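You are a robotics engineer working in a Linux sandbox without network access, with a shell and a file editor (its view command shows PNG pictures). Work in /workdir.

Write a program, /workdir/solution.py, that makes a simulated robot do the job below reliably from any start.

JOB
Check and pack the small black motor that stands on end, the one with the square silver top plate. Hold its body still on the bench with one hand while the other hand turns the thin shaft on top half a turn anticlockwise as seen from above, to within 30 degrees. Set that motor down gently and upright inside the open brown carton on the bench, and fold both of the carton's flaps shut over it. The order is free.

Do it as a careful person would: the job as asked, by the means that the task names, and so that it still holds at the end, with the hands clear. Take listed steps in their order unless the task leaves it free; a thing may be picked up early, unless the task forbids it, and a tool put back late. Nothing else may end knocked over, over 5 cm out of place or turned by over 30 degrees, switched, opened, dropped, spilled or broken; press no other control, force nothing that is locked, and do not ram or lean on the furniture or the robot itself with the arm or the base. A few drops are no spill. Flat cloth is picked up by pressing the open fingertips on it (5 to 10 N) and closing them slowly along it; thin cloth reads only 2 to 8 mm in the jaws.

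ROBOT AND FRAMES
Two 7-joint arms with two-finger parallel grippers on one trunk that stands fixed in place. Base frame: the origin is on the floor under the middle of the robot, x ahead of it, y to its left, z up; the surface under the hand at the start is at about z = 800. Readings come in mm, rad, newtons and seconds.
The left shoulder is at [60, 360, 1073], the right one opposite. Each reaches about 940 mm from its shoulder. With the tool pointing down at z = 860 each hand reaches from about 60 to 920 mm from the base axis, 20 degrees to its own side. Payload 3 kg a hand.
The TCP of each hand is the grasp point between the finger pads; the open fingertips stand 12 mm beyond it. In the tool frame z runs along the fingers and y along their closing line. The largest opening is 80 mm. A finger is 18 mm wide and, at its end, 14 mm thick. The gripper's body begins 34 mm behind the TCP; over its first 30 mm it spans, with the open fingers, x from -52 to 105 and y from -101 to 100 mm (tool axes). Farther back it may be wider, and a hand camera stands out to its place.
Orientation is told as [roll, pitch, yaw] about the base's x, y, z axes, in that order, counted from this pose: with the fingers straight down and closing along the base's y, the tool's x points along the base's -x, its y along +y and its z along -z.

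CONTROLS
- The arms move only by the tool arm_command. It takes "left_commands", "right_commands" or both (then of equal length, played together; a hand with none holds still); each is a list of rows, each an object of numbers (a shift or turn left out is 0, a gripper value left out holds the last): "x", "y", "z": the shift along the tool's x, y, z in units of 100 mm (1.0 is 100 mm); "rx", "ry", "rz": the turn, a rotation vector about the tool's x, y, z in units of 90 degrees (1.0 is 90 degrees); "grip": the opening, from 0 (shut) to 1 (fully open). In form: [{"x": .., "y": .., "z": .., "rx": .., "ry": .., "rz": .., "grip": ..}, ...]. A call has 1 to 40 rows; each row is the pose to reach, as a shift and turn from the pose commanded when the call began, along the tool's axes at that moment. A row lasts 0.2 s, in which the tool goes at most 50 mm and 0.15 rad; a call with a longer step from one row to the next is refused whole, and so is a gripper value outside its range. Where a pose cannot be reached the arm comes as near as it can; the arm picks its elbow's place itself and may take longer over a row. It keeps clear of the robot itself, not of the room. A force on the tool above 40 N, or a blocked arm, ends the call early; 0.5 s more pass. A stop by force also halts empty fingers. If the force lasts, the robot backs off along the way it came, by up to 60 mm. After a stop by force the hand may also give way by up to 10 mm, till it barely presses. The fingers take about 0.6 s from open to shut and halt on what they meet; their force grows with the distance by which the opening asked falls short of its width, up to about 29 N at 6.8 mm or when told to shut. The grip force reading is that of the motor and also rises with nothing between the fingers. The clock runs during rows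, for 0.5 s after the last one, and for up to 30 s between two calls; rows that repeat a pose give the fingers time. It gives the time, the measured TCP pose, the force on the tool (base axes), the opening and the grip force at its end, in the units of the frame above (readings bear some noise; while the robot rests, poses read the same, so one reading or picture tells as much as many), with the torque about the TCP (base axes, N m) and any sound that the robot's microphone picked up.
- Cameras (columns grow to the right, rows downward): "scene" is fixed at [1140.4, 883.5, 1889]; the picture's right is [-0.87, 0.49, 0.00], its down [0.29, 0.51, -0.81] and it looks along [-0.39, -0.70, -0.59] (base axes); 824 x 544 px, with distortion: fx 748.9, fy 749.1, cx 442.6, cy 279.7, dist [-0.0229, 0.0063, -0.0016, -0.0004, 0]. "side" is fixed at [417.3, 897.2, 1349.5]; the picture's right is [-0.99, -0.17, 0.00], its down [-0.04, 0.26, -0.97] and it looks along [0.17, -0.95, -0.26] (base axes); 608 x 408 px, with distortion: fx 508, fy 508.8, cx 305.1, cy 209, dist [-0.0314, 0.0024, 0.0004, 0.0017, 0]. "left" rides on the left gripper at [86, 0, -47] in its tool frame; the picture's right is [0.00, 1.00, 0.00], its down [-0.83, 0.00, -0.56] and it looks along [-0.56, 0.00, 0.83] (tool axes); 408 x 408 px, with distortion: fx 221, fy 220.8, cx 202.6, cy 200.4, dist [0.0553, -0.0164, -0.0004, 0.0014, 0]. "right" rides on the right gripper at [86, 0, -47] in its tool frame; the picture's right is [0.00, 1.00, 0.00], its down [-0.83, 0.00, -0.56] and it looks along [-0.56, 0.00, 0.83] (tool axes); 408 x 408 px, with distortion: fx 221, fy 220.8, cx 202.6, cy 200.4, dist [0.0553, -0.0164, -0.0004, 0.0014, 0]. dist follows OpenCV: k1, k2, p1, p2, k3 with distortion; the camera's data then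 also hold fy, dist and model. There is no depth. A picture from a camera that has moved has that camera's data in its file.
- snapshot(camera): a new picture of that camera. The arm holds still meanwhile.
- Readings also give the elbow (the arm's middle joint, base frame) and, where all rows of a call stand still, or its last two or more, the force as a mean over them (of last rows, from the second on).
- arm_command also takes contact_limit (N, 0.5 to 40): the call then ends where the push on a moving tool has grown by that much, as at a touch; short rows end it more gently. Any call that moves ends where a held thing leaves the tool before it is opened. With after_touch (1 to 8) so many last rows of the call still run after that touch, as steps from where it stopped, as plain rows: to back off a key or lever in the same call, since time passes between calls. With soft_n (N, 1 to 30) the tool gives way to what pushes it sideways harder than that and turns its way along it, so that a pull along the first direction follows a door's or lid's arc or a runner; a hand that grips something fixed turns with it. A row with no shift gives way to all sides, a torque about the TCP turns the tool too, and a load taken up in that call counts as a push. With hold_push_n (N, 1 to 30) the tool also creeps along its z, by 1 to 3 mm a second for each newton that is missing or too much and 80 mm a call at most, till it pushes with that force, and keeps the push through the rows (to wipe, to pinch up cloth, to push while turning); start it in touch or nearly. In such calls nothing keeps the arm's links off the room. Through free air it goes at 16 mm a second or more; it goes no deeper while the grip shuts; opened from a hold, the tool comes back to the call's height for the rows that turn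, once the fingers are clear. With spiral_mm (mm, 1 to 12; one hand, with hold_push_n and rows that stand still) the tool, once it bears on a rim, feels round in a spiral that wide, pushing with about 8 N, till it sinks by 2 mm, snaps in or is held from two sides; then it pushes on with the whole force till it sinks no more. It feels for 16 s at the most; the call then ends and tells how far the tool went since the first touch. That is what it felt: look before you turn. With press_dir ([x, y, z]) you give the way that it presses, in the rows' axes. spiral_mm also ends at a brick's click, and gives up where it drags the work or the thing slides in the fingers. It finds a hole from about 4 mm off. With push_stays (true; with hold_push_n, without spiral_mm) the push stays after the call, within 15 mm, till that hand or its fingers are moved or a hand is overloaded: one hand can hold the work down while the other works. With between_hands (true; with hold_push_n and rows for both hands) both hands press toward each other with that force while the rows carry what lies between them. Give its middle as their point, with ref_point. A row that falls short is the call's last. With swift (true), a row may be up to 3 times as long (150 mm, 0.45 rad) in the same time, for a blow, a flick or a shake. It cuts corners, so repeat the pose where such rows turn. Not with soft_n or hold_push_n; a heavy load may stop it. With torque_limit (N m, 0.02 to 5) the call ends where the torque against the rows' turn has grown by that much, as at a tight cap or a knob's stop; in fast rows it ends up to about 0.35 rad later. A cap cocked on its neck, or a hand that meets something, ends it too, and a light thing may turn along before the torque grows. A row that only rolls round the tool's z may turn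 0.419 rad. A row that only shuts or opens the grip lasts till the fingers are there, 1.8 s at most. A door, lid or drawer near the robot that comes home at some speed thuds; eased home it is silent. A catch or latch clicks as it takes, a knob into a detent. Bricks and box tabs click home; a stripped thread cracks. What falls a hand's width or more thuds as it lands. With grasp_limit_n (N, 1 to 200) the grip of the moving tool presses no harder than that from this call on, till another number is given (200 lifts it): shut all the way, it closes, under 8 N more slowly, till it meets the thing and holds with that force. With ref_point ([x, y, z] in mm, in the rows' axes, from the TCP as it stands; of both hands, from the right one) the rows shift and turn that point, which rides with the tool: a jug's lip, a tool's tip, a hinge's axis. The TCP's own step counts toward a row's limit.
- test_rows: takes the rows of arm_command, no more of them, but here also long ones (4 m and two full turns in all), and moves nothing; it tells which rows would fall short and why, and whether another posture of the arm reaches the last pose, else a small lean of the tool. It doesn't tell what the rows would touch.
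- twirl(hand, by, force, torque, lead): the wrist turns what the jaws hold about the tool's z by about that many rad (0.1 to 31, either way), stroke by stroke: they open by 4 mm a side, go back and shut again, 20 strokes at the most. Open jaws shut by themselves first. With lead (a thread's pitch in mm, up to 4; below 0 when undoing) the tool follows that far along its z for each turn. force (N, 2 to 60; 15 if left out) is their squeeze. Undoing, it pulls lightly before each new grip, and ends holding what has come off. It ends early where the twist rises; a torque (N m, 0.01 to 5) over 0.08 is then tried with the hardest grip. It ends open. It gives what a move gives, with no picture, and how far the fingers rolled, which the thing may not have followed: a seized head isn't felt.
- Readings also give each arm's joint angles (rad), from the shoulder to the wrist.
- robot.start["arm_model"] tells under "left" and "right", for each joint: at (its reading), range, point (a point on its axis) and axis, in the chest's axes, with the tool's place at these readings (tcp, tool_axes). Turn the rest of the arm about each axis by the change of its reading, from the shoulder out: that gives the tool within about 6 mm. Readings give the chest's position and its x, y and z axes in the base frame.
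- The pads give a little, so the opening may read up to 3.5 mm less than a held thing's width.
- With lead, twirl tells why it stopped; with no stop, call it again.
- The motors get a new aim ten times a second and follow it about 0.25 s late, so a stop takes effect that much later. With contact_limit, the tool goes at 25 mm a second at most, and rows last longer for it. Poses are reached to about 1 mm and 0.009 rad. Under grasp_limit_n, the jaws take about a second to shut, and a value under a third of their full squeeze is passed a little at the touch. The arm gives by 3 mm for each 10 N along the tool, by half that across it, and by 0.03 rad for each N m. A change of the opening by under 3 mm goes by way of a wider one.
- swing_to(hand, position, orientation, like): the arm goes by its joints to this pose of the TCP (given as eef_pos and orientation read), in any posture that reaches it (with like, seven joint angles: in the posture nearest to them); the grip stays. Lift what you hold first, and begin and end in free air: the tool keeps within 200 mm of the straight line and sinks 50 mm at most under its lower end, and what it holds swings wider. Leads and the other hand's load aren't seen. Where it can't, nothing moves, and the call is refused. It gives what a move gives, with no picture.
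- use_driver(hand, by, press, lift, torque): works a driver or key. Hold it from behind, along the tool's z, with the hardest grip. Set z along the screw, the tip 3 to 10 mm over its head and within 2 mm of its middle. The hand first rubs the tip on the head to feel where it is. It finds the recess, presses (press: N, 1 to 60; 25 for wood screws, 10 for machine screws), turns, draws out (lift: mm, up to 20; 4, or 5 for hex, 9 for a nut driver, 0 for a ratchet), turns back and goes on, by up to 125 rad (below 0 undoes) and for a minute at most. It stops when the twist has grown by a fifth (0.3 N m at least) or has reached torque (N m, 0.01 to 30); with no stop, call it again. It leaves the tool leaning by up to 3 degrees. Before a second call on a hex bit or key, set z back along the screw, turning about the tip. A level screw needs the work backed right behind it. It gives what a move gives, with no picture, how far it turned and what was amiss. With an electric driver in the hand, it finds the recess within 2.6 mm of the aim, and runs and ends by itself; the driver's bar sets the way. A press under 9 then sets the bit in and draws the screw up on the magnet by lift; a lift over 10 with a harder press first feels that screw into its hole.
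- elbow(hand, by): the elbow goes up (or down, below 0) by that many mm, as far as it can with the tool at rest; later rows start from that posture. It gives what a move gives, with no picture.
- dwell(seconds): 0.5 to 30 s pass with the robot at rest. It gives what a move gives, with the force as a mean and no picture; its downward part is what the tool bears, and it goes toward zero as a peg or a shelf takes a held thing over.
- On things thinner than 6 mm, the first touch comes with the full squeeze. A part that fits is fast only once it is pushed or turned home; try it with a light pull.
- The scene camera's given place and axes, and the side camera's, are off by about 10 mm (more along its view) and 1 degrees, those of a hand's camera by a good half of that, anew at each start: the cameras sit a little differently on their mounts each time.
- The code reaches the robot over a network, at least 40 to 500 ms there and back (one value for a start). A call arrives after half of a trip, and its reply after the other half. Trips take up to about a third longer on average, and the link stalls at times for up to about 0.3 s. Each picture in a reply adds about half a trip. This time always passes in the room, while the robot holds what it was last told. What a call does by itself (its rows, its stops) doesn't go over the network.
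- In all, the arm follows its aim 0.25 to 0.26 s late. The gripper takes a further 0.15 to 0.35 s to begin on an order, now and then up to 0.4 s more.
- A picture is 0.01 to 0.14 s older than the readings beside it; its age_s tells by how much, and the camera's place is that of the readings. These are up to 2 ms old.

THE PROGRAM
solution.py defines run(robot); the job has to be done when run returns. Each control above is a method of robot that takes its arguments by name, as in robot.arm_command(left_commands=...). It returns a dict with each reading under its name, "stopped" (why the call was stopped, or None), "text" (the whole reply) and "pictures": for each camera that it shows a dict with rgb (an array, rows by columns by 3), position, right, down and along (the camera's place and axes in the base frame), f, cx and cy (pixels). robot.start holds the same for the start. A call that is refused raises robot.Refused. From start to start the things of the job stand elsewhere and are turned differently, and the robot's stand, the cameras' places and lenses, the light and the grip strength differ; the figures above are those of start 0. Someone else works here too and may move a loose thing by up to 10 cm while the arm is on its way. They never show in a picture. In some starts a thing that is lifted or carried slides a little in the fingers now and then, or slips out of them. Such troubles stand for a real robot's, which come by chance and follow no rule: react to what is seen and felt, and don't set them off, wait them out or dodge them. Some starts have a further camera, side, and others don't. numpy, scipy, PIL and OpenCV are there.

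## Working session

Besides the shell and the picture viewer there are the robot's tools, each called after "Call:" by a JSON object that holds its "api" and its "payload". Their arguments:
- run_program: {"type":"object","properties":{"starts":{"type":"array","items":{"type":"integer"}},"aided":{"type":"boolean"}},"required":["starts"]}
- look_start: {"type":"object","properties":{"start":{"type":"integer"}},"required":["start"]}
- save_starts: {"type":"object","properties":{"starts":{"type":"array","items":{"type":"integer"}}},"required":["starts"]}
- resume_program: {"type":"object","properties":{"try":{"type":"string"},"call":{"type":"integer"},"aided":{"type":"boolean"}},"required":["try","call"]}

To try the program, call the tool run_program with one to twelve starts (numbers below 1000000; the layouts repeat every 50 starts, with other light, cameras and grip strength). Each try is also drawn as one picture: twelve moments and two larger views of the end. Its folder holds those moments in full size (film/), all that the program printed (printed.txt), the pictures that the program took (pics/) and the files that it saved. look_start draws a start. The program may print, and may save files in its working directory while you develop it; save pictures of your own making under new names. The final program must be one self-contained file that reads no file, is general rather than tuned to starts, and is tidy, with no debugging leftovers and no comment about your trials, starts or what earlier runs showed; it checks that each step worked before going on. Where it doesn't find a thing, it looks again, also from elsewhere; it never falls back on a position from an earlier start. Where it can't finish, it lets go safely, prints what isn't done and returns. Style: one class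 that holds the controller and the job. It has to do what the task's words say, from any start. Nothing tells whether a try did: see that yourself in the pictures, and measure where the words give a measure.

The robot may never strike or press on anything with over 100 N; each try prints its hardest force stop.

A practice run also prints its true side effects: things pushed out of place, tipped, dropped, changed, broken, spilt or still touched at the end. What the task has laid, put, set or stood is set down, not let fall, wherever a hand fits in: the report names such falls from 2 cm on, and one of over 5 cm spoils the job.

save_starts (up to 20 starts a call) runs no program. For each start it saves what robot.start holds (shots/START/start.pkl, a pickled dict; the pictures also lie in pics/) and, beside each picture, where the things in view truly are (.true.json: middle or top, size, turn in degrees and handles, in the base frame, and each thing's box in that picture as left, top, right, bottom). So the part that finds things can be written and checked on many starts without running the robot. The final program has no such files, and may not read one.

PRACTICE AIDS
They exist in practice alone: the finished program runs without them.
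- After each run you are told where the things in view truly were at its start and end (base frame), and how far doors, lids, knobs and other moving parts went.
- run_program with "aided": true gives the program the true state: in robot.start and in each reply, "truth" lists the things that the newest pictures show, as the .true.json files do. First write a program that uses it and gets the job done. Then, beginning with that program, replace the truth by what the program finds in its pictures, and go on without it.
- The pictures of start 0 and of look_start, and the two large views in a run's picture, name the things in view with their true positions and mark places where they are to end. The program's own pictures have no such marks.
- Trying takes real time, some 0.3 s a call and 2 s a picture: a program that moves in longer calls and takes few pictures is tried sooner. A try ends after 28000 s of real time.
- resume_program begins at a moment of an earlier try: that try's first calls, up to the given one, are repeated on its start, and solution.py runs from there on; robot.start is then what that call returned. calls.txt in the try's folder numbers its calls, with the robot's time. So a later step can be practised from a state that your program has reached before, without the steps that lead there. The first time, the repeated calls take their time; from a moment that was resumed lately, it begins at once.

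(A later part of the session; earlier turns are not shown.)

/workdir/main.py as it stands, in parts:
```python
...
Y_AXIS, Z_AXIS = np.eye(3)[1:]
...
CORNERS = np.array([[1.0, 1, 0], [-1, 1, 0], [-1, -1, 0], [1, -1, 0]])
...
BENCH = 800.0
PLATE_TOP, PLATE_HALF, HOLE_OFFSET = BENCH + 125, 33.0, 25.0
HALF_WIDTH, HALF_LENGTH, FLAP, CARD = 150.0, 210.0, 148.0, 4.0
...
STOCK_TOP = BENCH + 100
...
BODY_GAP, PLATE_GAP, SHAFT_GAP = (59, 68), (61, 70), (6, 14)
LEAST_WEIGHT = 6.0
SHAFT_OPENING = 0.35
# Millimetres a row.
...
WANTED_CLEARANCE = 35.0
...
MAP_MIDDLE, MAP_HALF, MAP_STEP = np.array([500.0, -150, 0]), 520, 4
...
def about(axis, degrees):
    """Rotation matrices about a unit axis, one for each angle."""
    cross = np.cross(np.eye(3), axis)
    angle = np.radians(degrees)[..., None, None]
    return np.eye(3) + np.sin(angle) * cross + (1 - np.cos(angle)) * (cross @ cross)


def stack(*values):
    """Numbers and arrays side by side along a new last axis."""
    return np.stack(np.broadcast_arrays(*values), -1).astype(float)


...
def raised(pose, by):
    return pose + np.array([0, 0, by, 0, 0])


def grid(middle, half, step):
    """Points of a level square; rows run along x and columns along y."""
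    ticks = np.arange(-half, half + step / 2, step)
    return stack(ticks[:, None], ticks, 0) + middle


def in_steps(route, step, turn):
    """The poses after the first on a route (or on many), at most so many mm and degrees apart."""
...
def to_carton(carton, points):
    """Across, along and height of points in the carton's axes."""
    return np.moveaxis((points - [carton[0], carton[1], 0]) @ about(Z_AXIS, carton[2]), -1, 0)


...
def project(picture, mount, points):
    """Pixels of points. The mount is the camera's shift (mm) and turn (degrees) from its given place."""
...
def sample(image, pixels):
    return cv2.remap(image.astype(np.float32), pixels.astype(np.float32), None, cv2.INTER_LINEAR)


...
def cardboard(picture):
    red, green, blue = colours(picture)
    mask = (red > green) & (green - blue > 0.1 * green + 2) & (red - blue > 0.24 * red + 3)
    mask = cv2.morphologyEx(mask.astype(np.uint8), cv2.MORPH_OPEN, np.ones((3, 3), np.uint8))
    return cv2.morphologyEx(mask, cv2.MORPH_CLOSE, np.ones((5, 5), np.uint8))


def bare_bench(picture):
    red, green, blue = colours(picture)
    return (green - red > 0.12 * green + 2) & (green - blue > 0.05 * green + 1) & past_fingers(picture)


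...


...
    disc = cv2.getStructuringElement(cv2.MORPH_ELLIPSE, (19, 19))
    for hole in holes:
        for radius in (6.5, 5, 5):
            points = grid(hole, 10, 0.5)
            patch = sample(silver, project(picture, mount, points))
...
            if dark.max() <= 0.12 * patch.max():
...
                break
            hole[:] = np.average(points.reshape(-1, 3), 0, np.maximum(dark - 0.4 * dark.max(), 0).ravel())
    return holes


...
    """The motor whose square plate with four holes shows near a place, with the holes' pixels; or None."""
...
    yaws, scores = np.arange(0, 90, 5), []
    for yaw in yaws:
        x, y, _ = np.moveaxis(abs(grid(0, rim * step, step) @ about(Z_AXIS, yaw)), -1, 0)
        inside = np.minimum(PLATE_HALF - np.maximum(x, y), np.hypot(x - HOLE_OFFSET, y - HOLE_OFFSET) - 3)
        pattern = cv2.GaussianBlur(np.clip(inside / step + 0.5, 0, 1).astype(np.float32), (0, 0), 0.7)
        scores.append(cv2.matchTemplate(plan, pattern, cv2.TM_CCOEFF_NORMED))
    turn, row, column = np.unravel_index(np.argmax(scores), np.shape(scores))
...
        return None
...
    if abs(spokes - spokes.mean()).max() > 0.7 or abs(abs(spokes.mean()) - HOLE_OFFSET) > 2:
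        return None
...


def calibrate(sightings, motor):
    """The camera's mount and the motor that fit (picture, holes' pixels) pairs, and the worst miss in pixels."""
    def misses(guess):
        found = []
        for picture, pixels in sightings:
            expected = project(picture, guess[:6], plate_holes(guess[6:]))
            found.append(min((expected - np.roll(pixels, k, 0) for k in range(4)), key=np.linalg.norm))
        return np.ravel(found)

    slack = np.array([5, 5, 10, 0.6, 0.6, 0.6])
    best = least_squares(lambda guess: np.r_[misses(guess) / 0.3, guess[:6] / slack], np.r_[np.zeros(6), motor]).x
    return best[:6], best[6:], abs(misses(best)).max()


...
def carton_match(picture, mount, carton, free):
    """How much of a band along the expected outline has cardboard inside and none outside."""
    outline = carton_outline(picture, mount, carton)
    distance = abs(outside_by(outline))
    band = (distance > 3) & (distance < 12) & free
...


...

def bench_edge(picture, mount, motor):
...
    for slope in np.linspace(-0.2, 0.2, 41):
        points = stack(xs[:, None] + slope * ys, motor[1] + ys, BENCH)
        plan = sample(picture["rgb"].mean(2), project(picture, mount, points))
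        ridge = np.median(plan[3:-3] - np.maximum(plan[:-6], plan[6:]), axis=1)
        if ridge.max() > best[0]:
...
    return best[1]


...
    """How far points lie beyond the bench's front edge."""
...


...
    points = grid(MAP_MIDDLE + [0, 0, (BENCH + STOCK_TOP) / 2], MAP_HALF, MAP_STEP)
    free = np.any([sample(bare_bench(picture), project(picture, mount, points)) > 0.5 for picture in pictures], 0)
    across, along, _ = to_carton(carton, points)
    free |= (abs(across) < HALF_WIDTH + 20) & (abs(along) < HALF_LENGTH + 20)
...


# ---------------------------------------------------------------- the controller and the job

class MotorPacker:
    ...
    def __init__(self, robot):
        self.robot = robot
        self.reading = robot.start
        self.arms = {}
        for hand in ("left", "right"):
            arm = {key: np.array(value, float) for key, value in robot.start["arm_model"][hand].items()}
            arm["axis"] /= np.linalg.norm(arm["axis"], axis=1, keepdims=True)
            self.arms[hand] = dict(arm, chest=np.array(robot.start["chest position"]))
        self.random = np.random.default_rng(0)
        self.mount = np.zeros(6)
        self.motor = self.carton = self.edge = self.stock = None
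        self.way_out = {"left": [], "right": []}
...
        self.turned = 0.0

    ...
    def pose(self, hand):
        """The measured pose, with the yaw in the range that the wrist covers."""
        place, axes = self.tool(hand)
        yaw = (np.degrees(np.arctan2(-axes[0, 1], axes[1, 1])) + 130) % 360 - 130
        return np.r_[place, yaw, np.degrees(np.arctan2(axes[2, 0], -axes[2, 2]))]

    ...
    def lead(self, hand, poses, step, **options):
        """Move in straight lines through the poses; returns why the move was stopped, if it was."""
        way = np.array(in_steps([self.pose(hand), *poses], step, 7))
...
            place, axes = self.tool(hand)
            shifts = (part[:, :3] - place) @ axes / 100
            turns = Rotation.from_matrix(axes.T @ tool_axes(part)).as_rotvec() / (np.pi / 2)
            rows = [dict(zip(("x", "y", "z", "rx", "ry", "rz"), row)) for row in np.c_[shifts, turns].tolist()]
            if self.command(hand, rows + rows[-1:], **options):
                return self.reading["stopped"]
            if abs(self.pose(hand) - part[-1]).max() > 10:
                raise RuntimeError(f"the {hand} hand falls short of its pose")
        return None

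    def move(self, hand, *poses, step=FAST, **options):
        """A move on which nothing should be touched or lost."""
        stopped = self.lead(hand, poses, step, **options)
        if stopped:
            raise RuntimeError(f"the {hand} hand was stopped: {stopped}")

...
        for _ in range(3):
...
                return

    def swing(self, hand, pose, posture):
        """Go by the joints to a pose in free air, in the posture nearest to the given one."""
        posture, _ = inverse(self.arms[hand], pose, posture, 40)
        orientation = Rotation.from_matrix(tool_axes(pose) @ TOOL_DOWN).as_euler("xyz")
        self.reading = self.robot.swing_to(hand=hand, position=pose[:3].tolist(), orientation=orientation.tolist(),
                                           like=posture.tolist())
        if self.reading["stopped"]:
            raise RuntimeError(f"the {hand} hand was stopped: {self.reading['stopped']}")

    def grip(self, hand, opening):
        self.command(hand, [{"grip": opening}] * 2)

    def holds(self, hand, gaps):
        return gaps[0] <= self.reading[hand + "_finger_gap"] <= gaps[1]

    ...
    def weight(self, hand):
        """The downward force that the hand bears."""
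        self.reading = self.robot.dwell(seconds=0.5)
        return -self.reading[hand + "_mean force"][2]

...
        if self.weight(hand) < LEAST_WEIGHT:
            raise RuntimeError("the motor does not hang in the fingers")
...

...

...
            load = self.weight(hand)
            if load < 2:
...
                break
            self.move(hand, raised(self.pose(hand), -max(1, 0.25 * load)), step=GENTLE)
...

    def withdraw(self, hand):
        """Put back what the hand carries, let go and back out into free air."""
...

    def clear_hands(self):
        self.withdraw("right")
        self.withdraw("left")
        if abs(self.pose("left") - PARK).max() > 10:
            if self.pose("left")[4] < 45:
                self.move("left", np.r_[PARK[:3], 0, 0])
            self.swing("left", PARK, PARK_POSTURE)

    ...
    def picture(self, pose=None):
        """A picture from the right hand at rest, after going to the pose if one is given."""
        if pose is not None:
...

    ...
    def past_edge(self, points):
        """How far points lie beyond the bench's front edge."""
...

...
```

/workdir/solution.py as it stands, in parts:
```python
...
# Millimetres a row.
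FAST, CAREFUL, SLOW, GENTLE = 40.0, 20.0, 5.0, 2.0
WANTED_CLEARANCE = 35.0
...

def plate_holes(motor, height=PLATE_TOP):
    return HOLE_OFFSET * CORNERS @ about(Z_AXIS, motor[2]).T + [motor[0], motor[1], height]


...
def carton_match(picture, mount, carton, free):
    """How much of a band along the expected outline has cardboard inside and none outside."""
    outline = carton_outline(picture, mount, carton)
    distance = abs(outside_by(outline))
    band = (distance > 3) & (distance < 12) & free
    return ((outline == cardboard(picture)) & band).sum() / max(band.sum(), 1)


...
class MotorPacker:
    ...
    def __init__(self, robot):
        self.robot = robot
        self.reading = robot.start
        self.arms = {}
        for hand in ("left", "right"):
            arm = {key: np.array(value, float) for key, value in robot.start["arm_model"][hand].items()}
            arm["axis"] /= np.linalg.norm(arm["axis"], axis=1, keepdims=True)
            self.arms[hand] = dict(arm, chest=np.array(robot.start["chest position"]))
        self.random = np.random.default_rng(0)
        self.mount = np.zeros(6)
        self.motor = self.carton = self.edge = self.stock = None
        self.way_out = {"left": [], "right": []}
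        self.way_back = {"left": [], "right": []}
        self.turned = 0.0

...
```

```bash
cd /workdir; cat runs/013*/log.txt | grep carton_match | awk '{print $2}' | sort -n | head -40 | tr '\n' ' '; python3 - <<'E'
s=open('main.py').read()
def rep(a,b):
    global s
    assert s.count(a)==1,(s.count(a),a)
    s=s.replace(a,b)
def between(a,b,new):
    global s
    i=s.index(a); j=s.index(b,i); s=s[:i]+new+s[j:]
between("def find_plate(","def calibrate(",'''def find_holes(picture, mount, motor):
    """The middles of the plate's four holes, sought near where they should be; NaN for a hidden one."""
    silver, holes = picture["rgb"].min(2), plate_holes(motor)
    disc = cv2.getStructuringElement(cv2.MORPH_ELLIPSE, (19, 19))
    for hole in holes:
        for radius in (6.5, 5, 5):
            points = grid(hole, 10, 0.5)
            patch = sample(silver, project(picture, mount, points))
            near = np.linalg.norm(points - hole, axis=-1) < radius
            dark = cv2.morphologyEx(patch, cv2.MORPH_BLACKHAT, disc) * near
            if dark.max() <= 0.12 * patch.max():
                hole[:] = np.nan
                break
            hole[:] = np.average(points.reshape(-1, 3), 0, np.maximum(dark - 0.4 * dark.max(), 0).ravel())
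    return holes


def find_plate(picture, mount, middle, half):
    """The motor whose square plate with four holes shows near a place, with the holes' pixels; or None."""
    step, rim = 2.0, 22
    points = grid([middle[0], middle[1], PLATE_TOP], half + rim * step, step)
    plan = sample(picture["rgb"].min(2), project(picture, mount, points))
    yaws, scores = np.arange(0, 90, 5), []
    for yaw in yaws:
        x, y, _ = np.moveaxis(abs(grid(0, rim * step, step) @ about(Z_AXIS, yaw)), -1, 0)
        inside = np.minimum(PLATE_HALF - np.maximum(x, y), np.hypot(x - HOLE_OFFSET, y - HOLE_OFFSET) - 3)
        pattern = cv2.GaussianBlur(np.clip(inside / step + 0.5, 0, 1).astype(np.float32), (0, 0), 0.7)
        scores.append(cv2.matchTemplate(plan, pattern, cv2.TM_CCOEFF_NORMED))
    turn, row, column = np.unravel_index(np.argmax(scores), np.shape(scores))
    holes = find_holes(picture, mount, [*points[row + rim, column + rim, :2], yaws[turn]])
    if scores[turn][row, column] < 0.6 or np.isnan(holes).any():
        return None
    spokes = ((holes - holes.mean(0)) @ [1, 1j, 0]) / (CORNERS @ [1, 1j, 0])
    if abs(spokes - spokes.mean()).max() > 0.7 or abs(abs(spokes.mean()) - HOLE_OFFSET) > 2:
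        return None
    return np.r_[holes.mean(0)[:2], np.angle(spokes.mean(), deg=True)], project(picture, mount, holes)


''')
rep("""def plate_holes(motor, height=PLATE_TOP):
    return HOLE_OFFSET * CORNERS @ about(Z_AXIS, motor[2]).T + [motor[0], motor[1], height]""","""def plate_holes(motor):
    return HOLE_OFFSET * CORNERS @ about(Z_AXIS, motor[2]).T + [motor[0], motor[1], PLATE_TOP]""")
rep("""    return ((outline == cardboard(picture)) & band).sum() / max(band.sum(), 1)""","""    return 1 - ((outline != cardboard(picture)) & band).sum() / max(band.sum(), 2000)""")
between("def stock_map(","# ---------------------------------------------------------------- the controller",'''def past_edge(edge, points):
    """How far points lie beyond the bench's front edge."""
    return points[..., 0] - edge[0] - edge[1] * points[..., 1]


def stock_map(pictures, mount, motor, carton, edge):
    """Distances over the bench from all that is not bare bench, motor or carton."""
    points = grid(MAP_MIDDLE + [0, 0, (BENCH + STOCK_TOP) / 2], MAP_HALF, MAP_STEP)
    free = np.any([sample(bare_bench(picture), project(picture, mount, points)) > 0.5 for picture in pictures], 0)
    across, along, _ = to_carton(carton, points)
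    free |= (abs(across) < HALF_WIDTH + 20) & (abs(along) < HALF_LENGTH + 20)
    free |= (np.linalg.norm(points[..., :2] - motor[:2], axis=-1) < 50) | (past_edge(edge, points) < 8)
    free = cv2.morphologyEx(free.astype(np.uint8), cv2.MORPH_CLOSE, np.ones((3, 3), np.uint8))
    return cv2.distanceTransform(free, cv2.DIST_L2, 5) * MAP_STEP


''')
between("def bench_edge(","def past_edge(",'''def bench_edge(picture, mount, motor):
    """The bench's light front edge as (x at y = 0, slope). If none shows, it is taken to run by the motor."""
    xs, ys = np.arange(min(200, motor[0] - 60), motor[0], 2.0), np.arange(-200, 201, 4.0)
    best = 3.0, (motor[0] - PLATE_HALF, 0.0)
    for slope in np.linspace(-0.2, 0.2, 41):
        points = stack(xs[:, None] + slope * ys, motor[1] + ys, BENCH)
        plan = sample(picture["rgb"].mean(2), project(picture, mount, points))
        ridge = np.median(plan[3:-3] - np.maximum(plan[:-6], plan[6:]), axis=1)
        if ridge.max() > best[0]:
            best = ridge.max(), (xs[3 + ridge.argmax()] - slope * motor[1], slope)
    return best[1]


''')
rep("FAST, CAREFUL, SLOW, GENTLE = 40.0, 20.0, 5.0, 2.0","FAST, CAREFUL, STEADY, SLOW, GENTLE, CREEP = 40.0, 20.0, 10.0, 5.0, 2.0, 1.0")
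rep("""        self.way_back = {"left": [], "right": []}
""","""        self.way_back = []
""")
rep("""        way = np.array(in_steps([self.pose(hand), *poses], step, 7))
        for part in np.array_split(way, -(-len(way) // 24)):
""","""        way = np.array(in_steps([self.pose(hand), *poses], step, 7))
        calls = max(len(way) / 39, np.ptp(way[:, 3:], axis=0).sum() / 150)
        for part in np.array_split(way, int(np.ceil(calls))):
""")
between("    def swing(self","    def swing(self",'''    def ease_to(self, hand, pose):
        """Feel the way to a pose and take out what is left of the error there."""
        for _ in range(3):
            self.move(hand, pose, step=SLOW, contact_limit=4)
            if np.linalg.norm(self.pose(hand)[:3] - pose[:3]) < 1:
                return

''')
between("    def lift(self","    def clear_hands(",'''    def lift(self, hand):
        """Lift the grasped motor clear of the bench and feel that it hangs in balance."""
        self.way_back = [raised(self.pose(hand), 45)]
        self.move(hand, raised(self.pose(hand), LIFT), step=GENTLE)
        if self.weight(hand) < LEAST_WEIGHT:
            raise RuntimeError("the motor does not hang in the fingers")
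        if np.linalg.norm(self.reading[hand + "_wrist_torque"][:2]) > 0.25:
            raise RuntimeError("the motor is held off its middle")

    def carry(self, hand, pose):
        """Feel the way with the motor. A slide in the fingers jolts like a touch, but only a touch comes again."""
        last = np.inf
        while self.lead(hand, [pose], SLOW, contact_limit=6):
            if not self.holds(hand, BODY_GAP + PLATE_GAP):
                raise RuntimeError("the motor slipped out of the fingers")
            if np.linalg.norm(self.pose(hand)[:3] - last) < 8:
                raise RuntimeError("something is in the motor's way")
            last = self.pose(hand)[:3]

    def set_down(self, hand, height):
        """Lower the TCP to about this height until what is under the motor bears its weight; then let go."""
        lowest = np.r_[self.pose(hand)[:2], height - 12, self.pose(hand)[3:]]
        self.lead(hand, [lowest], GENTLE, contact_limit=5)
        for _ in range(25):
            load = self.weight(hand)
            if load < 2:
                self.way_back = []
                return self.grip(hand, 1.0)
            if self.pose(hand)[2] < lowest[2] + 2:
                break
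            self.move(hand, raised(self.pose(hand), -max(1, 0.25 * load)), step=GENTLE)
        raise RuntimeError("nothing bears the motor")

    def withdraw(self, hand):
        """Put back what the hand carries, let go and back out into free air."""
        if self.way_back and self.holds(hand, BODY_GAP + PLATE_GAP) and self.weight(hand) > LEAST_WEIGHT:
            while self.way_back and hand == "right":
                self.move(hand, self.way_back[-1], step=CAREFUL)
                self.way_out[hand] = self.way_out[hand][1:] or self.way_out[hand]
                self.way_back.pop()
            self.set_down(hand, BODY_GRIP if hand == "left" else PLATE_GRIP)
        if self.way_out[hand] and self.reading[hand + "_finger_gap"] > 3:
            self.grip(hand, SHAFT_OPENING if self.holds(hand, (3, 35)) else 1.0)
        while self.way_out[hand]:
            self.move(hand, self.way_out[hand][0], step=CAREFUL)
            del self.way_out[hand][0]

''')
open('main.py','w').write(s)
E
grep -n "def \|^class" main.py | sed -n '28,80p' | head -5
```

```text
0.0 0.0 0.0 0.0 0.0 0.0 0.0 0.0 0.0 0.0 0.0 0.0 0.0 0.0 0.0 0.0 0.0 0.0 0.0 0.0 0.0 0.0 0.772 0.829 0.864 0.867 0.871 0.918 0.919 0.931 0.931 0.931 0.932 0.932 0.933 0.934 0.934 0.934 0.934 0.935 289:def carton_match(picture, mount, carton, free):
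297:def fit_carton(pictures, mount, flaps):
302:    def refine(carton, cap, steps, rounds):
318:def bench_edge(picture, mount, motor):
331:def past_edge(edge, points):
```

```bash
cd /workdir && wc -l main.py && sed -n 1,420p main.py
```

```text
829 main.py
"""Turn the shaft of the small standing motor, pack the motor and fold the carton shut.

Lengths are in mm and angles in degrees, in the base frame; only joint angles are in rad.
A pose is (x, y, z, yaw, lean): the tool points down, leans about its closing line (hand
camera upward for a positive lean) and is then turned about the vertical.
A motor is (x, y, yaw). A carton is (x, y, yaw, angle of back flap, angle of front flap); its
own x runs from the back hinge to the front hinge and its own y along the hinges.
"""
import cv2
import numpy as np
from scipy.optimize import least_squares, minimize
from scipy.spatial.distance import cdist
from scipy.spatial.transform import Rotation

Y_AXIS, Z_AXIS = np.eye(3)[1:]
TOOL_DOWN = np.diag([-1.0, 1.0, -1.0])
CORNERS = np.array([[1.0, 1, 0], [-1, 1, 0], [-1, -1, 0], [1, -1, 0]])

# Sizes and heights of the things.
BENCH = 800.0
PLATE_TOP, PLATE_HALF, HOLE_OFFSET = BENCH + 125, 33.0, 25.0
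HALF_WIDTH, HALF_LENGTH, FLAP, CARD = 150.0, 210.0, 148.0, 4.0
RIM = BENCH + 202
STOCK_TOP = BENCH + 100

# Heights of the TCP.
BODY_GRIP, PLATE_GRIP, SHAFT_GRIP = PLATE_TOP - 68, PLATE_TOP - 3, PLATE_TOP + 23
CARRY, HOVER = RIM + 150, RIM + 220

# Finger gaps that tell that the right thing is held, and the motor's least weight in N.
BODY_GAP, PLATE_GAP, SHAFT_GAP = (59, 68), (61, 70), (6, 14)
LEAST_WEIGHT = 6.0
SHAFT_OPENING = 0.35

# Millimetres a row.
FAST, CAREFUL, STEADY, SLOW, GENTLE, CREEP = 40.0, 20.0, 10.0, 5.0, 2.0, 1.0
WANTED_CLEARANCE = 35.0
TRIES = 6

PARK = np.array([560, 350, 1350, 215, 80.0])
LOOKOUTS = np.array([[400, -250, 1330, 180, 34], [690, -40, 1370, 180, 34], [430, -300, 1280, 45, -15.0]])
SPARE_LOOKOUTS = np.array([[360, -170, 1260, 20, 0], [400, -430, 1280, 70, 0], [600, -330, 1300, 180, 20],
                           [430, 20, 1330, 180, 34.0]])
# Postures to start a search from: the left wrist is flipped so that its camera is on top.
PARK_POSTURE = np.array([-0.57, -0.7, 0.56, 2.37, -1.17, 0.51, -1.52])
SIDE_POSTURE = np.array([1.23, 0.76, -0.06, 1.8, -2.3, 0.93, -0.4])
TOP_POSTURE = np.array([0.2, -0.2, 0.0, 1.9, 0.0, 1.3, 0.2])

# The robot's shape as balls: the hand in tool axes, the forearm as (back from wrist, sideways, radius).
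HAND_BALLS = np.array(
    [(0, y, 3, 10) for y in (-47, 47)] + [(0, y, -22, 13) for y in (-52, 52)]
    + [(0, y, -56, 23) for y in range(-81, 82, 27)] + [(0, y, -85, 28) for y in range(-76, 77, 38)]
    + [(-38, 0, -53, 22), (88, 0, -52, 21), (55, 0, -75, 12), (0, 0, -130, 48), (0, 65, -118, 27),
       (0, 0, -190, 50), (0, 0, -240, 52)], float)
FOREARM_BALLS = np.array([(330, 0, 58), (275, 0, 58), (220, 0, 52), (180, 50, 45), (140, 80, 42), (100, 87, 42),
                          (55, 92, 42), (0, 85, 55), (0, 40, 52), (0, 0, 50)], float)
ELBOW_BALLS = np.array([(-55, 58), (55, 58)], float)
LOAD_BALLS = np.array([(0, 46), (-45, 36), (-88, 36)], float)

MAP_MIDDLE, MAP_HALF, MAP_STEP = np.array([500.0, -150, 0]), 520, 4


# ---------------------------------------------------------------- geometry

def about(axis, degrees):
    """Rotation matrices about a unit axis, one for each angle."""
    cross = np.cross(np.eye(3), axis)
    angle = np.radians(degrees)[..., None, None]
    return np.eye(3) + np.sin(angle) * cross + (1 - np.cos(angle)) * (cross @ cross)


def stack(*values):
    """Numbers and arrays side by side along a new last axis."""
    return np.stack(np.broadcast_arrays(*values), -1).astype(float)


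def tool_axes(pose):
    return about(Z_AXIS, pose[..., 3]) @ about(Y_AXIS, pose[..., 4]) @ TOOL_DOWN


def raised(pose, by):
    return pose + np.array([0, 0, by, 0, 0])


def grid(middle, half, step):
    """Points of a level square; rows run along x and columns along y."""
    ticks = np.arange(-half, half + step / 2, step)
    return stack(ticks[:, None], ticks, 0) + middle


def in_steps(route, step, turn):
    """The poses after the first on a route (or on many), at most so many mm and degrees apart."""
    poses = []
    for start, end in zip(route, route[1:]):
        way = end - start
        count = max(np.linalg.norm(way[..., :3], axis=-1).max() / step,
                    np.linalg.norm(way[..., 3:], axis=-1).max() / turn, 1)
        poses.extend(np.linspace(start, end, int(np.ceil(count)) + 1)[1:])
    return poses


def from_carton(carton, across, along):
    """Base x and y of a place given in the carton's axes."""
    place = stack(across, along, 0) @ about(Z_AXIS, carton[2]).T
    return place[..., 0] + carton[0], place[..., 1] + carton[1]


def to_carton(carton, points):
    """Across, along and height of points in the carton's axes."""
    return np.moveaxis((points - [carton[0], carton[1], 0]) @ about(Z_AXIS, carton[2]), -1, 0)


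def carton_distance(carton, points):
    """Distance of points from the nearest wall or flap."""
    def sheet(u, half_u, v, half_v, off):
        return np.sqrt(np.maximum(abs(u) - half_u, 0) ** 2 + np.maximum(abs(v) - half_v, 0) ** 2 + off ** 2)

    across, along, z = to_carton(carton, points)
    middle, half = (RIM + BENCH) / 2, (RIM - BENCH) / 2
    sheets = [sheet(along, HALF_LENGTH, z - middle, half, abs(across) - HALF_WIDTH + CARD),
              sheet(across, HALF_WIDTH, z - middle, half, abs(along) - HALF_LENGTH + CARD)]
    for side, angle in zip((-1, 1), np.radians(carton[3:])):
        inward, up = HALF_WIDTH - side * across, z - RIM
        sheets.append(sheet(along, HALF_LENGTH, inward * np.cos(angle) + up * np.sin(angle) - FLAP / 2, FLAP / 2,
                            up * np.cos(angle) - inward * np.sin(angle)))
    return np.min(sheets, 0) - CARD


# ---------------------------------------------------------------- kinematics, for many postures at once

def forward(arm, joints):
    """TCP, tool axes, and a point on and the direction of each joint's axis."""
    turn, shift = np.broadcast_to(np.eye(3), joints.shape[:-1] + (3, 3)), arm["chest"]
    points, hinges = [], []
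    for i, (point, axis) in enumerate(zip(arm["point"], arm["axis"])):
        points.append(turn @ point + shift)
        hinges.append(turn @ axis)
        turn = turn @ about(axis, np.degrees(joints[..., i] - arm["at"][i]))
        shift = points[-1] - turn @ point
    return turn @ arm["tcp"] + shift, turn @ arm["tool_axes"].T, np.stack(points, -2), np.stack(hinges, -2)


def inverse(arm, pose, joints, rounds):
    """The posture near the given one that comes closest to the pose, and its miss in mm."""
    lever, goal = 300.0, tool_axes(pose)
    for _ in range(rounds):
        tcp, axes, points, hinges = forward(arm, joints)
        error = np.concatenate([(pose[..., :3] - tcp) / lever, np.cross(axes, goal, axis=-2).sum(-1) / 2], -1)
        effect = np.concatenate([np.cross(hinges, tcp[..., None, :] - points) / lever, hinges], -1)
        normal = effect.swapaxes(-1, -2) @ effect + 1e-3 * np.eye(6)
        step = (effect @ np.linalg.solve(normal, error[..., None]))[..., 0]
        joints = np.clip(joints + step / np.maximum(1, abs(step).max(-1, keepdims=True) / 0.4), *arm["range"].T)
    return joints, lever * np.linalg.norm(error, axis=-1)


def arm_balls(arm, joints):
    """Middles and radii of the balls that cover hand, forearm and elbow."""
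    tcp, axes, points, hinges = forward(arm, joints)
    elbow, wrist, forearm = points[..., 3:4, :], points[..., 4:5, :], hinges[..., 4:5, :]
    back = forearm * np.sign((forearm * (elbow - wrist)).sum(-1, keepdims=True))
    middles = [tcp[..., None, :] + HAND_BALLS[:, :3] @ axes.swapaxes(-1, -2),
               wrist + FOREARM_BALLS[:, :1] * back + FOREARM_BALLS[:, 1:2] * hinges[..., 5:6, :],
               elbow + ELBOW_BALLS[:, :1] * hinges[..., 3:4, :]]
    return np.concatenate(middles, -2), np.r_[HAND_BALLS[:, 3], FOREARM_BALLS[:, 2], ELBOW_BALLS[:, 1]]


def top_posture(yaw, swivel=0.0):
    """A rough posture of the right arm with the tool down at this yaw and the elbow swung aside."""
    return TOP_POSTURE + stack(-swivel, 0, swivel, 0, 0, 0, -np.radians(yaw))


# ---------------------------------------------------------------- vision

def project(picture, mount, points):
    """Pixels of points. The mount is the camera's shift (mm) and turn (degrees) from its given place."""
    axes = np.array([picture["right"], picture["down"], picture["along"]])
    seen = ((points - picture["position"]) @ axes.T - mount[:3]) @ Rotation.from_rotvec(np.radians(mount[3:])).as_matrix()
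    x, y = np.moveaxis(np.clip(seen[..., :2] / np.maximum(seen[..., 2:], 1), -1.4, 1.4), -1, 0)
    k1, k2, p1, p2, k3 = picture.get("dist", np.zeros(5))
    r2 = x * x + y * y
    gain = 1 + r2 * (k1 + r2 * (k2 + r2 * k3))
    return stack(picture["f"] * (x * gain + 2 * p1 * x * y + p2 * (r2 + 2 * x * x)) + picture["cx"],
                 picture.get("fy", picture["f"]) * (y * gain + p1 * (r2 + 2 * y * y) + 2 * p2 * x * y) + picture["cy"])


def sample(image, pixels):
    return cv2.remap(image.astype(np.float32), pixels.astype(np.float32), None, cv2.INTER_LINEAR)


def past_fingers(picture):
    """The part of a hand camera's picture that the open gripper leaves free."""
    rows, columns = np.indices(picture["rgb"].shape[:2])
    x, y = (columns - picture["cx"]) / picture["f"], (rows - picture["cy"]) / picture["f"]
    return ~((y > 0.24) & (abs(x) > 0.26) | (y > 0.75))


def colours(picture):
    return cv2.split(cv2.GaussianBlur(picture["rgb"].astype(np.float32), (0, 0), 0.9))


def cardboard(picture):
    red, green, blue = colours(picture)
    mask = (red > green) & (green - blue > 0.1 * green + 2) & (red - blue > 0.24 * red + 3)
    mask = cv2.morphologyEx(mask.astype(np.uint8), cv2.MORPH_OPEN, np.ones((3, 3), np.uint8))
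    return cv2.morphologyEx(mask, cv2.MORPH_CLOSE, np.ones((5, 5), np.uint8))


def bare_bench(picture):
    red, green, blue = colours(picture)
    return (green - red > 0.12 * green + 2) & (green - blue > 0.05 * green + 1) & past_fingers(picture)


def plate_holes(motor):
    return HOLE_OFFSET * CORNERS @ about(Z_AXIS, motor[2]).T + [motor[0], motor[1], PLATE_TOP]


def find_holes(picture, mount, motor):
    """The middles of the plate's four holes, sought near where they should be; NaN for a hidden one."""
    silver, holes = picture["rgb"].min(2), plate_holes(motor)
    disc = cv2.getStructuringElement(cv2.MORPH_ELLIPSE, (19, 19))
    for hole in holes:
        for radius in (6.5, 5, 5):
            points = grid(hole, 10, 0.5)
            patch = sample(silver, project(picture, mount, points))
            near = np.linalg.norm(points - hole, axis=-1) < radius
            dark = cv2.morphologyEx(patch, cv2.MORPH_BLACKHAT, disc) * near
            if dark.max() <= 0.12 * patch.max():
                hole[:] = np.nan
                break
            hole[:] = np.average(points.reshape(-1, 3), 0, np.maximum(dark - 0.4 * dark.max(), 0).ravel())
    return holes


def find_plate(picture, mount, middle, half):
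    """The motor whose square plate with four holes shows near a place, with the holes' pixels; or None."""
    step, rim = 2.0, 22
    points = grid([middle[0], middle[1], PLATE_TOP], half + rim * step, step)
    plan = sample(picture["rgb"].min(2), project(picture, mount, points))
    yaws, scores = np.arange(0, 90, 5), []
    for yaw in yaws:
        x, y, _ = np.moveaxis(abs(grid(0, rim * step, step) @ about(Z_AXIS, yaw)), -1, 0)
        inside = np.minimum(PLATE_HALF - np.maximum(x, y), np.hypot(x - HOLE_OFFSET, y - HOLE_OFFSET) - 3)
        pattern = cv2.GaussianBlur(np.clip(inside / step + 0.5, 0, 1).astype(np.float32), (0, 0), 0.7)
        scores.append(cv2.matchTemplate(plan, pattern, cv2.TM_CCOEFF_NORMED))
    turn, row, column = np.unravel_index(np.argmax(scores), np.shape(scores))
    holes = find_holes(picture, mount, [*points[row + rim, column + rim, :2], yaws[turn]])
    if scores[turn][row, column] < 0.6 or np.isnan(holes).any():
        return None
    spokes = ((holes - holes.mean(0)) @ [1, 1j, 0]) / (CORNERS @ [1, 1j, 0])
    if abs(spokes - spokes.mean()).max() > 0.7 or abs(abs(spokes.mean()) - HOLE_OFFSET) > 2:
        return None
    return np.r_[holes.mean(0)[:2], np.angle(spokes.mean(), deg=True)], project(picture, mount, holes)


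def calibrate(sightings, motor):
    """The camera's mount and the motor that fit (picture, holes' pixels) pairs, and the worst miss in pixels."""
    def misses(guess):
        found = []
        for picture, pixels in sightings:
            expected = project(picture, guess[:6], plate_holes(guess[6:]))
            found.append(min((expected - np.roll(pixels, k, 0) for k in range(4)), key=np.linalg.norm))
        return np.ravel(found)

    slack = np.array([5, 5, 10, 0.6, 0.6, 0.6])
    best = least_squares(lambda guess: np.r_[misses(guess) / 0.3, guess[:6] / slack], np.r_[np.zeros(6), motor]).x
    return best[:6], best[6:], abs(misses(best)).max()


def carton_outline(picture, mount, carton):
    """The mask that such a carton would fill in the picture."""
    box = CORNERS * [HALF_WIDTH, HALF_LENGTH, 0] + [0, 0, RIM]
    faces = [box] + [[a, b, (*b[:2], BENCH), (*a[:2], BENCH)] for a, b in zip(box, np.roll(box, 1, 0))]
    for side, angle, (a, b) in zip((-1, 1), np.radians(carton[3:]), (box[[1, 2]], box[[0, 3]])):
        flap = FLAP * np.array([-side * np.cos(angle), 0, np.sin(angle)])
        faces.append([a, b, b + flap, a + flap])
    faces = np.array(faces) @ about(Z_AXIS, carton[2]).T + [carton[0], carton[1], 0]
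    edges = np.linspace(faces, np.roll(faces, -1, 1), 4, endpoint=False, axis=2).reshape(len(faces), -1, 3)
    mask = np.zeros(picture["rgb"].shape[:2], np.uint8)
    for polygon in np.round(project(picture, mount, edges) * 16).astype(np.int32):
        cv2.fillPoly(mask, [polygon], 1, shift=4)
    return mask


def outside_by(mask):
    """Each pixel's distance from the mask's border, negative inside."""
    return cv2.distanceTransform(1 - mask, cv2.DIST_L2, 3) - cv2.distanceTransform(mask, cv2.DIST_L2, 3)


def carton_match(picture, mount, carton, free):
    """How much of a band along the expected outline has cardboard inside and none outside."""
    outline = carton_outline(picture, mount, carton)
    distance = abs(outside_by(outline))
    band = (distance > 3) & (distance < 12) & free
    return 1 - ((outline != cardboard(picture)) & band).sum() / max(band.sum(), 2000)


def fit_carton(pictures, mount, flaps):
    """The carton whose outline fits the cardboard in the pictures; flaps are the angles to begin with."""
    masks = [cardboard(picture) for picture in pictures]
    fields = [(outside_by(mask) - 0.5) * past_fingers(picture) for picture, mask in zip(pictures, masks)]

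    def refine(carton, cap, steps, rounds):
        capped = [np.clip(field, -cap, cap) for field in fields]
        return minimize(lambda guess: sum(float(np.vdot(field, carton_outline(picture, mount, guess)))
                                          for picture, field in zip(pictures, capped)),
                        carton, method="Nelder-Mead",
                        options=dict(initial_simplex=np.vstack([carton, carton + np.diag(steps)]), maxfev=rounds))

    points = grid([750, 0, RIM], 500, 10)
    votes = sum(sample(mask, project(picture, mount, points)) for picture, mask in zip(pictures, masks))
    middle = points[votes >= min(1.5, votes.max())].mean(0)
    best = min((refine(np.r_[middle[:2], yaw, flaps], 8, [40, 40, 15, 20, 20], 150) for yaw in (-40, 0, 40)),
               key=lambda result: result.fun)
    best = refine(best.x, 6, [15, 15, 4, 10, 10], 250)
    return refine(best.x, 3, [4, 4, 1, 3, 3], 200).x


def bench_edge(picture, mount, motor):
    """The bench's light front edge as (x at y = 0, slope). If none shows, it is taken to run by the motor."""
    xs, ys = np.arange(min(200, motor[0] - 60), motor[0], 2.0), np.arange(-200, 201, 4.0)
    best = 3.0, (motor[0] - PLATE_HALF, 0.0)
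    for slope in np.linspace(-0.2, 0.2, 41):
        points = stack(xs[:, None] + slope * ys, motor[1] + ys, BENCH)
        plan = sample(picture["rgb"].mean(2), project(picture, mount, points))
        ridge = np.median(plan[3:-3] - np.maximum(plan[:-6], plan[6:]), axis=1)
        if ridge.max() > best[0]:
            best = ridge.max(), (xs[3 + ridge.argmax()] - slope * motor[1], slope)
    return best[1]


def past_edge(edge, points):
    """How far points lie beyond the bench's front edge."""
    return points[..., 0] - edge[0] - edge[1] * points[..., 1]


def stock_map(pictures, mount, motor, carton, edge):
    """Distances over the bench from all that is not bare bench, motor or carton."""
    points = grid(MAP_MIDDLE + [0, 0, (BENCH + STOCK_TOP) / 2], MAP_HALF, MAP_STEP)
    free = np.any([sample(bare_bench(picture), project(picture, mount, points)) > 0.5 for picture in pictures], 0)
    across, along, _ = to_carton(carton, points)
    free |= (abs(across) < HALF_WIDTH + 20) & (abs(along) < HALF_LENGTH + 20)
    free |= (np.linalg.norm(points[..., :2] - motor[:2], axis=-1) < 50) | (past_edge(edge, points) < 8)
    free = cv2.morphologyEx(free.astype(np.uint8), cv2.MORPH_CLOSE, np.ones((3, 3), np.uint8))
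    return cv2.distanceTransform(free, cv2.DIST_L2, 5) * MAP_STEP


# ---------------------------------------------------------------- the controller and the job

class MotorPacker:
    """The left hand holds the motor's body; the right one looks, turns the shaft, packs and folds.

    A step that meets something unexpected raises RuntimeError. The hands then let go and
    back out, and the step begins again with a new look.
    """

    def __init__(self, robot):
        self.robot = robot
        self.reading = robot.start
        self.arms = {}
        for hand in ("left", "right"):
            arm = {key: np.array(value, float) for key, value in robot.start["arm_model"][hand].items()}
            arm["axis"] /= np.linalg.norm(arm["axis"], axis=1, keepdims=True)
            self.arms[hand] = dict(arm, chest=np.array(robot.start["chest position"]))
        self.random = np.random.default_rng(0)
        self.mount = np.zeros(6)
        self.motor = self.carton = self.edge = self.stock = None
        self.way_out = {"left": [], "right": []}
        self.way_back = []
        self.turned = 0.0

    # ------------------------------------------------------------ moving

    def tool(self, hand):
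        axes = Rotation.from_euler("xyz", self.reading[hand + "_orientation"]).as_matrix() @ TOOL_DOWN
        return np.array(self.reading[hand + "_eef_pos"], float), axes

    def pose(self, hand):
        """The measured pose, with the yaw in the range that the wrist covers."""
        place, axes = self.tool(hand)
        yaw = (np.degrees(np.arctan2(-axes[0, 1], axes[1, 1])) + 130) % 360 - 130
        return np.r_[place, yaw, np.degrees(np.arctan2(axes[2, 0], -axes[2, 2]))]

    def joints(self, hand):
        return np.array(self.reading[hand + "_joint angles"])

    def command(self, hand, rows, **options):
        self.reading = self.robot.arm_command(**{hand + "_commands": rows}, **options)
        return self.reading["stopped"]

    def lead(self, hand, poses, step, **options):
        """Move in straight lines through the poses; returns why the move was stopped, if it was."""
        way = np.array(in_steps([self.pose(hand), *poses], step, 7))
        calls = max(len(way) / 39, np.ptp(way[:, 3:], axis=0).sum() / 150)
        for part in np.array_split(way, int(np.ceil(calls))):
            place, axes = self.tool(hand)
            shifts = (part[:, :3] - place) @ axes / 100
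            turns = Rotation.from_matrix(axes.T @ tool_axes(part)).as_rotvec() / (np.pi / 2)
            rows = [dict(zip(("x", "y", "z", "rx", "ry", "rz"), row)) for row in np.c_[shifts, turns].tolist()]
            if self.command(hand, rows + rows[-1:], **options):
                return self.reading["stopped"]
            if abs(self.pose(hand) - part[-1]).max() > 10:
                raise RuntimeError(f"the {hand} hand falls short of its pose")
        return None

    def move(self, hand, *poses, step=FAST, **options):
        """A move on which nothing should be touched or lost."""
        stopped = self.lead(hand, poses, step, **options)
        if stopped:
            raise RuntimeError(f"the {hand} hand was stopped: {stopped}")

    def ease_to(self, hand, pose):
        """Feel the way to a pose and take out what is left of the error there."""
        for _ in range(3):
            self.move(hand, pose, step=SLOW, contact_limit=4)
            if np.linalg.norm(self.pose(hand)[:3] - pose[:3]) < 1:
                return

    def swing(self, hand, pose, posture):
        """Go by the joints to a pose in free air, in the posture nearest to the given one."""
        posture, _ = inverse(self.arms[hand], pose, posture, 40)
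```

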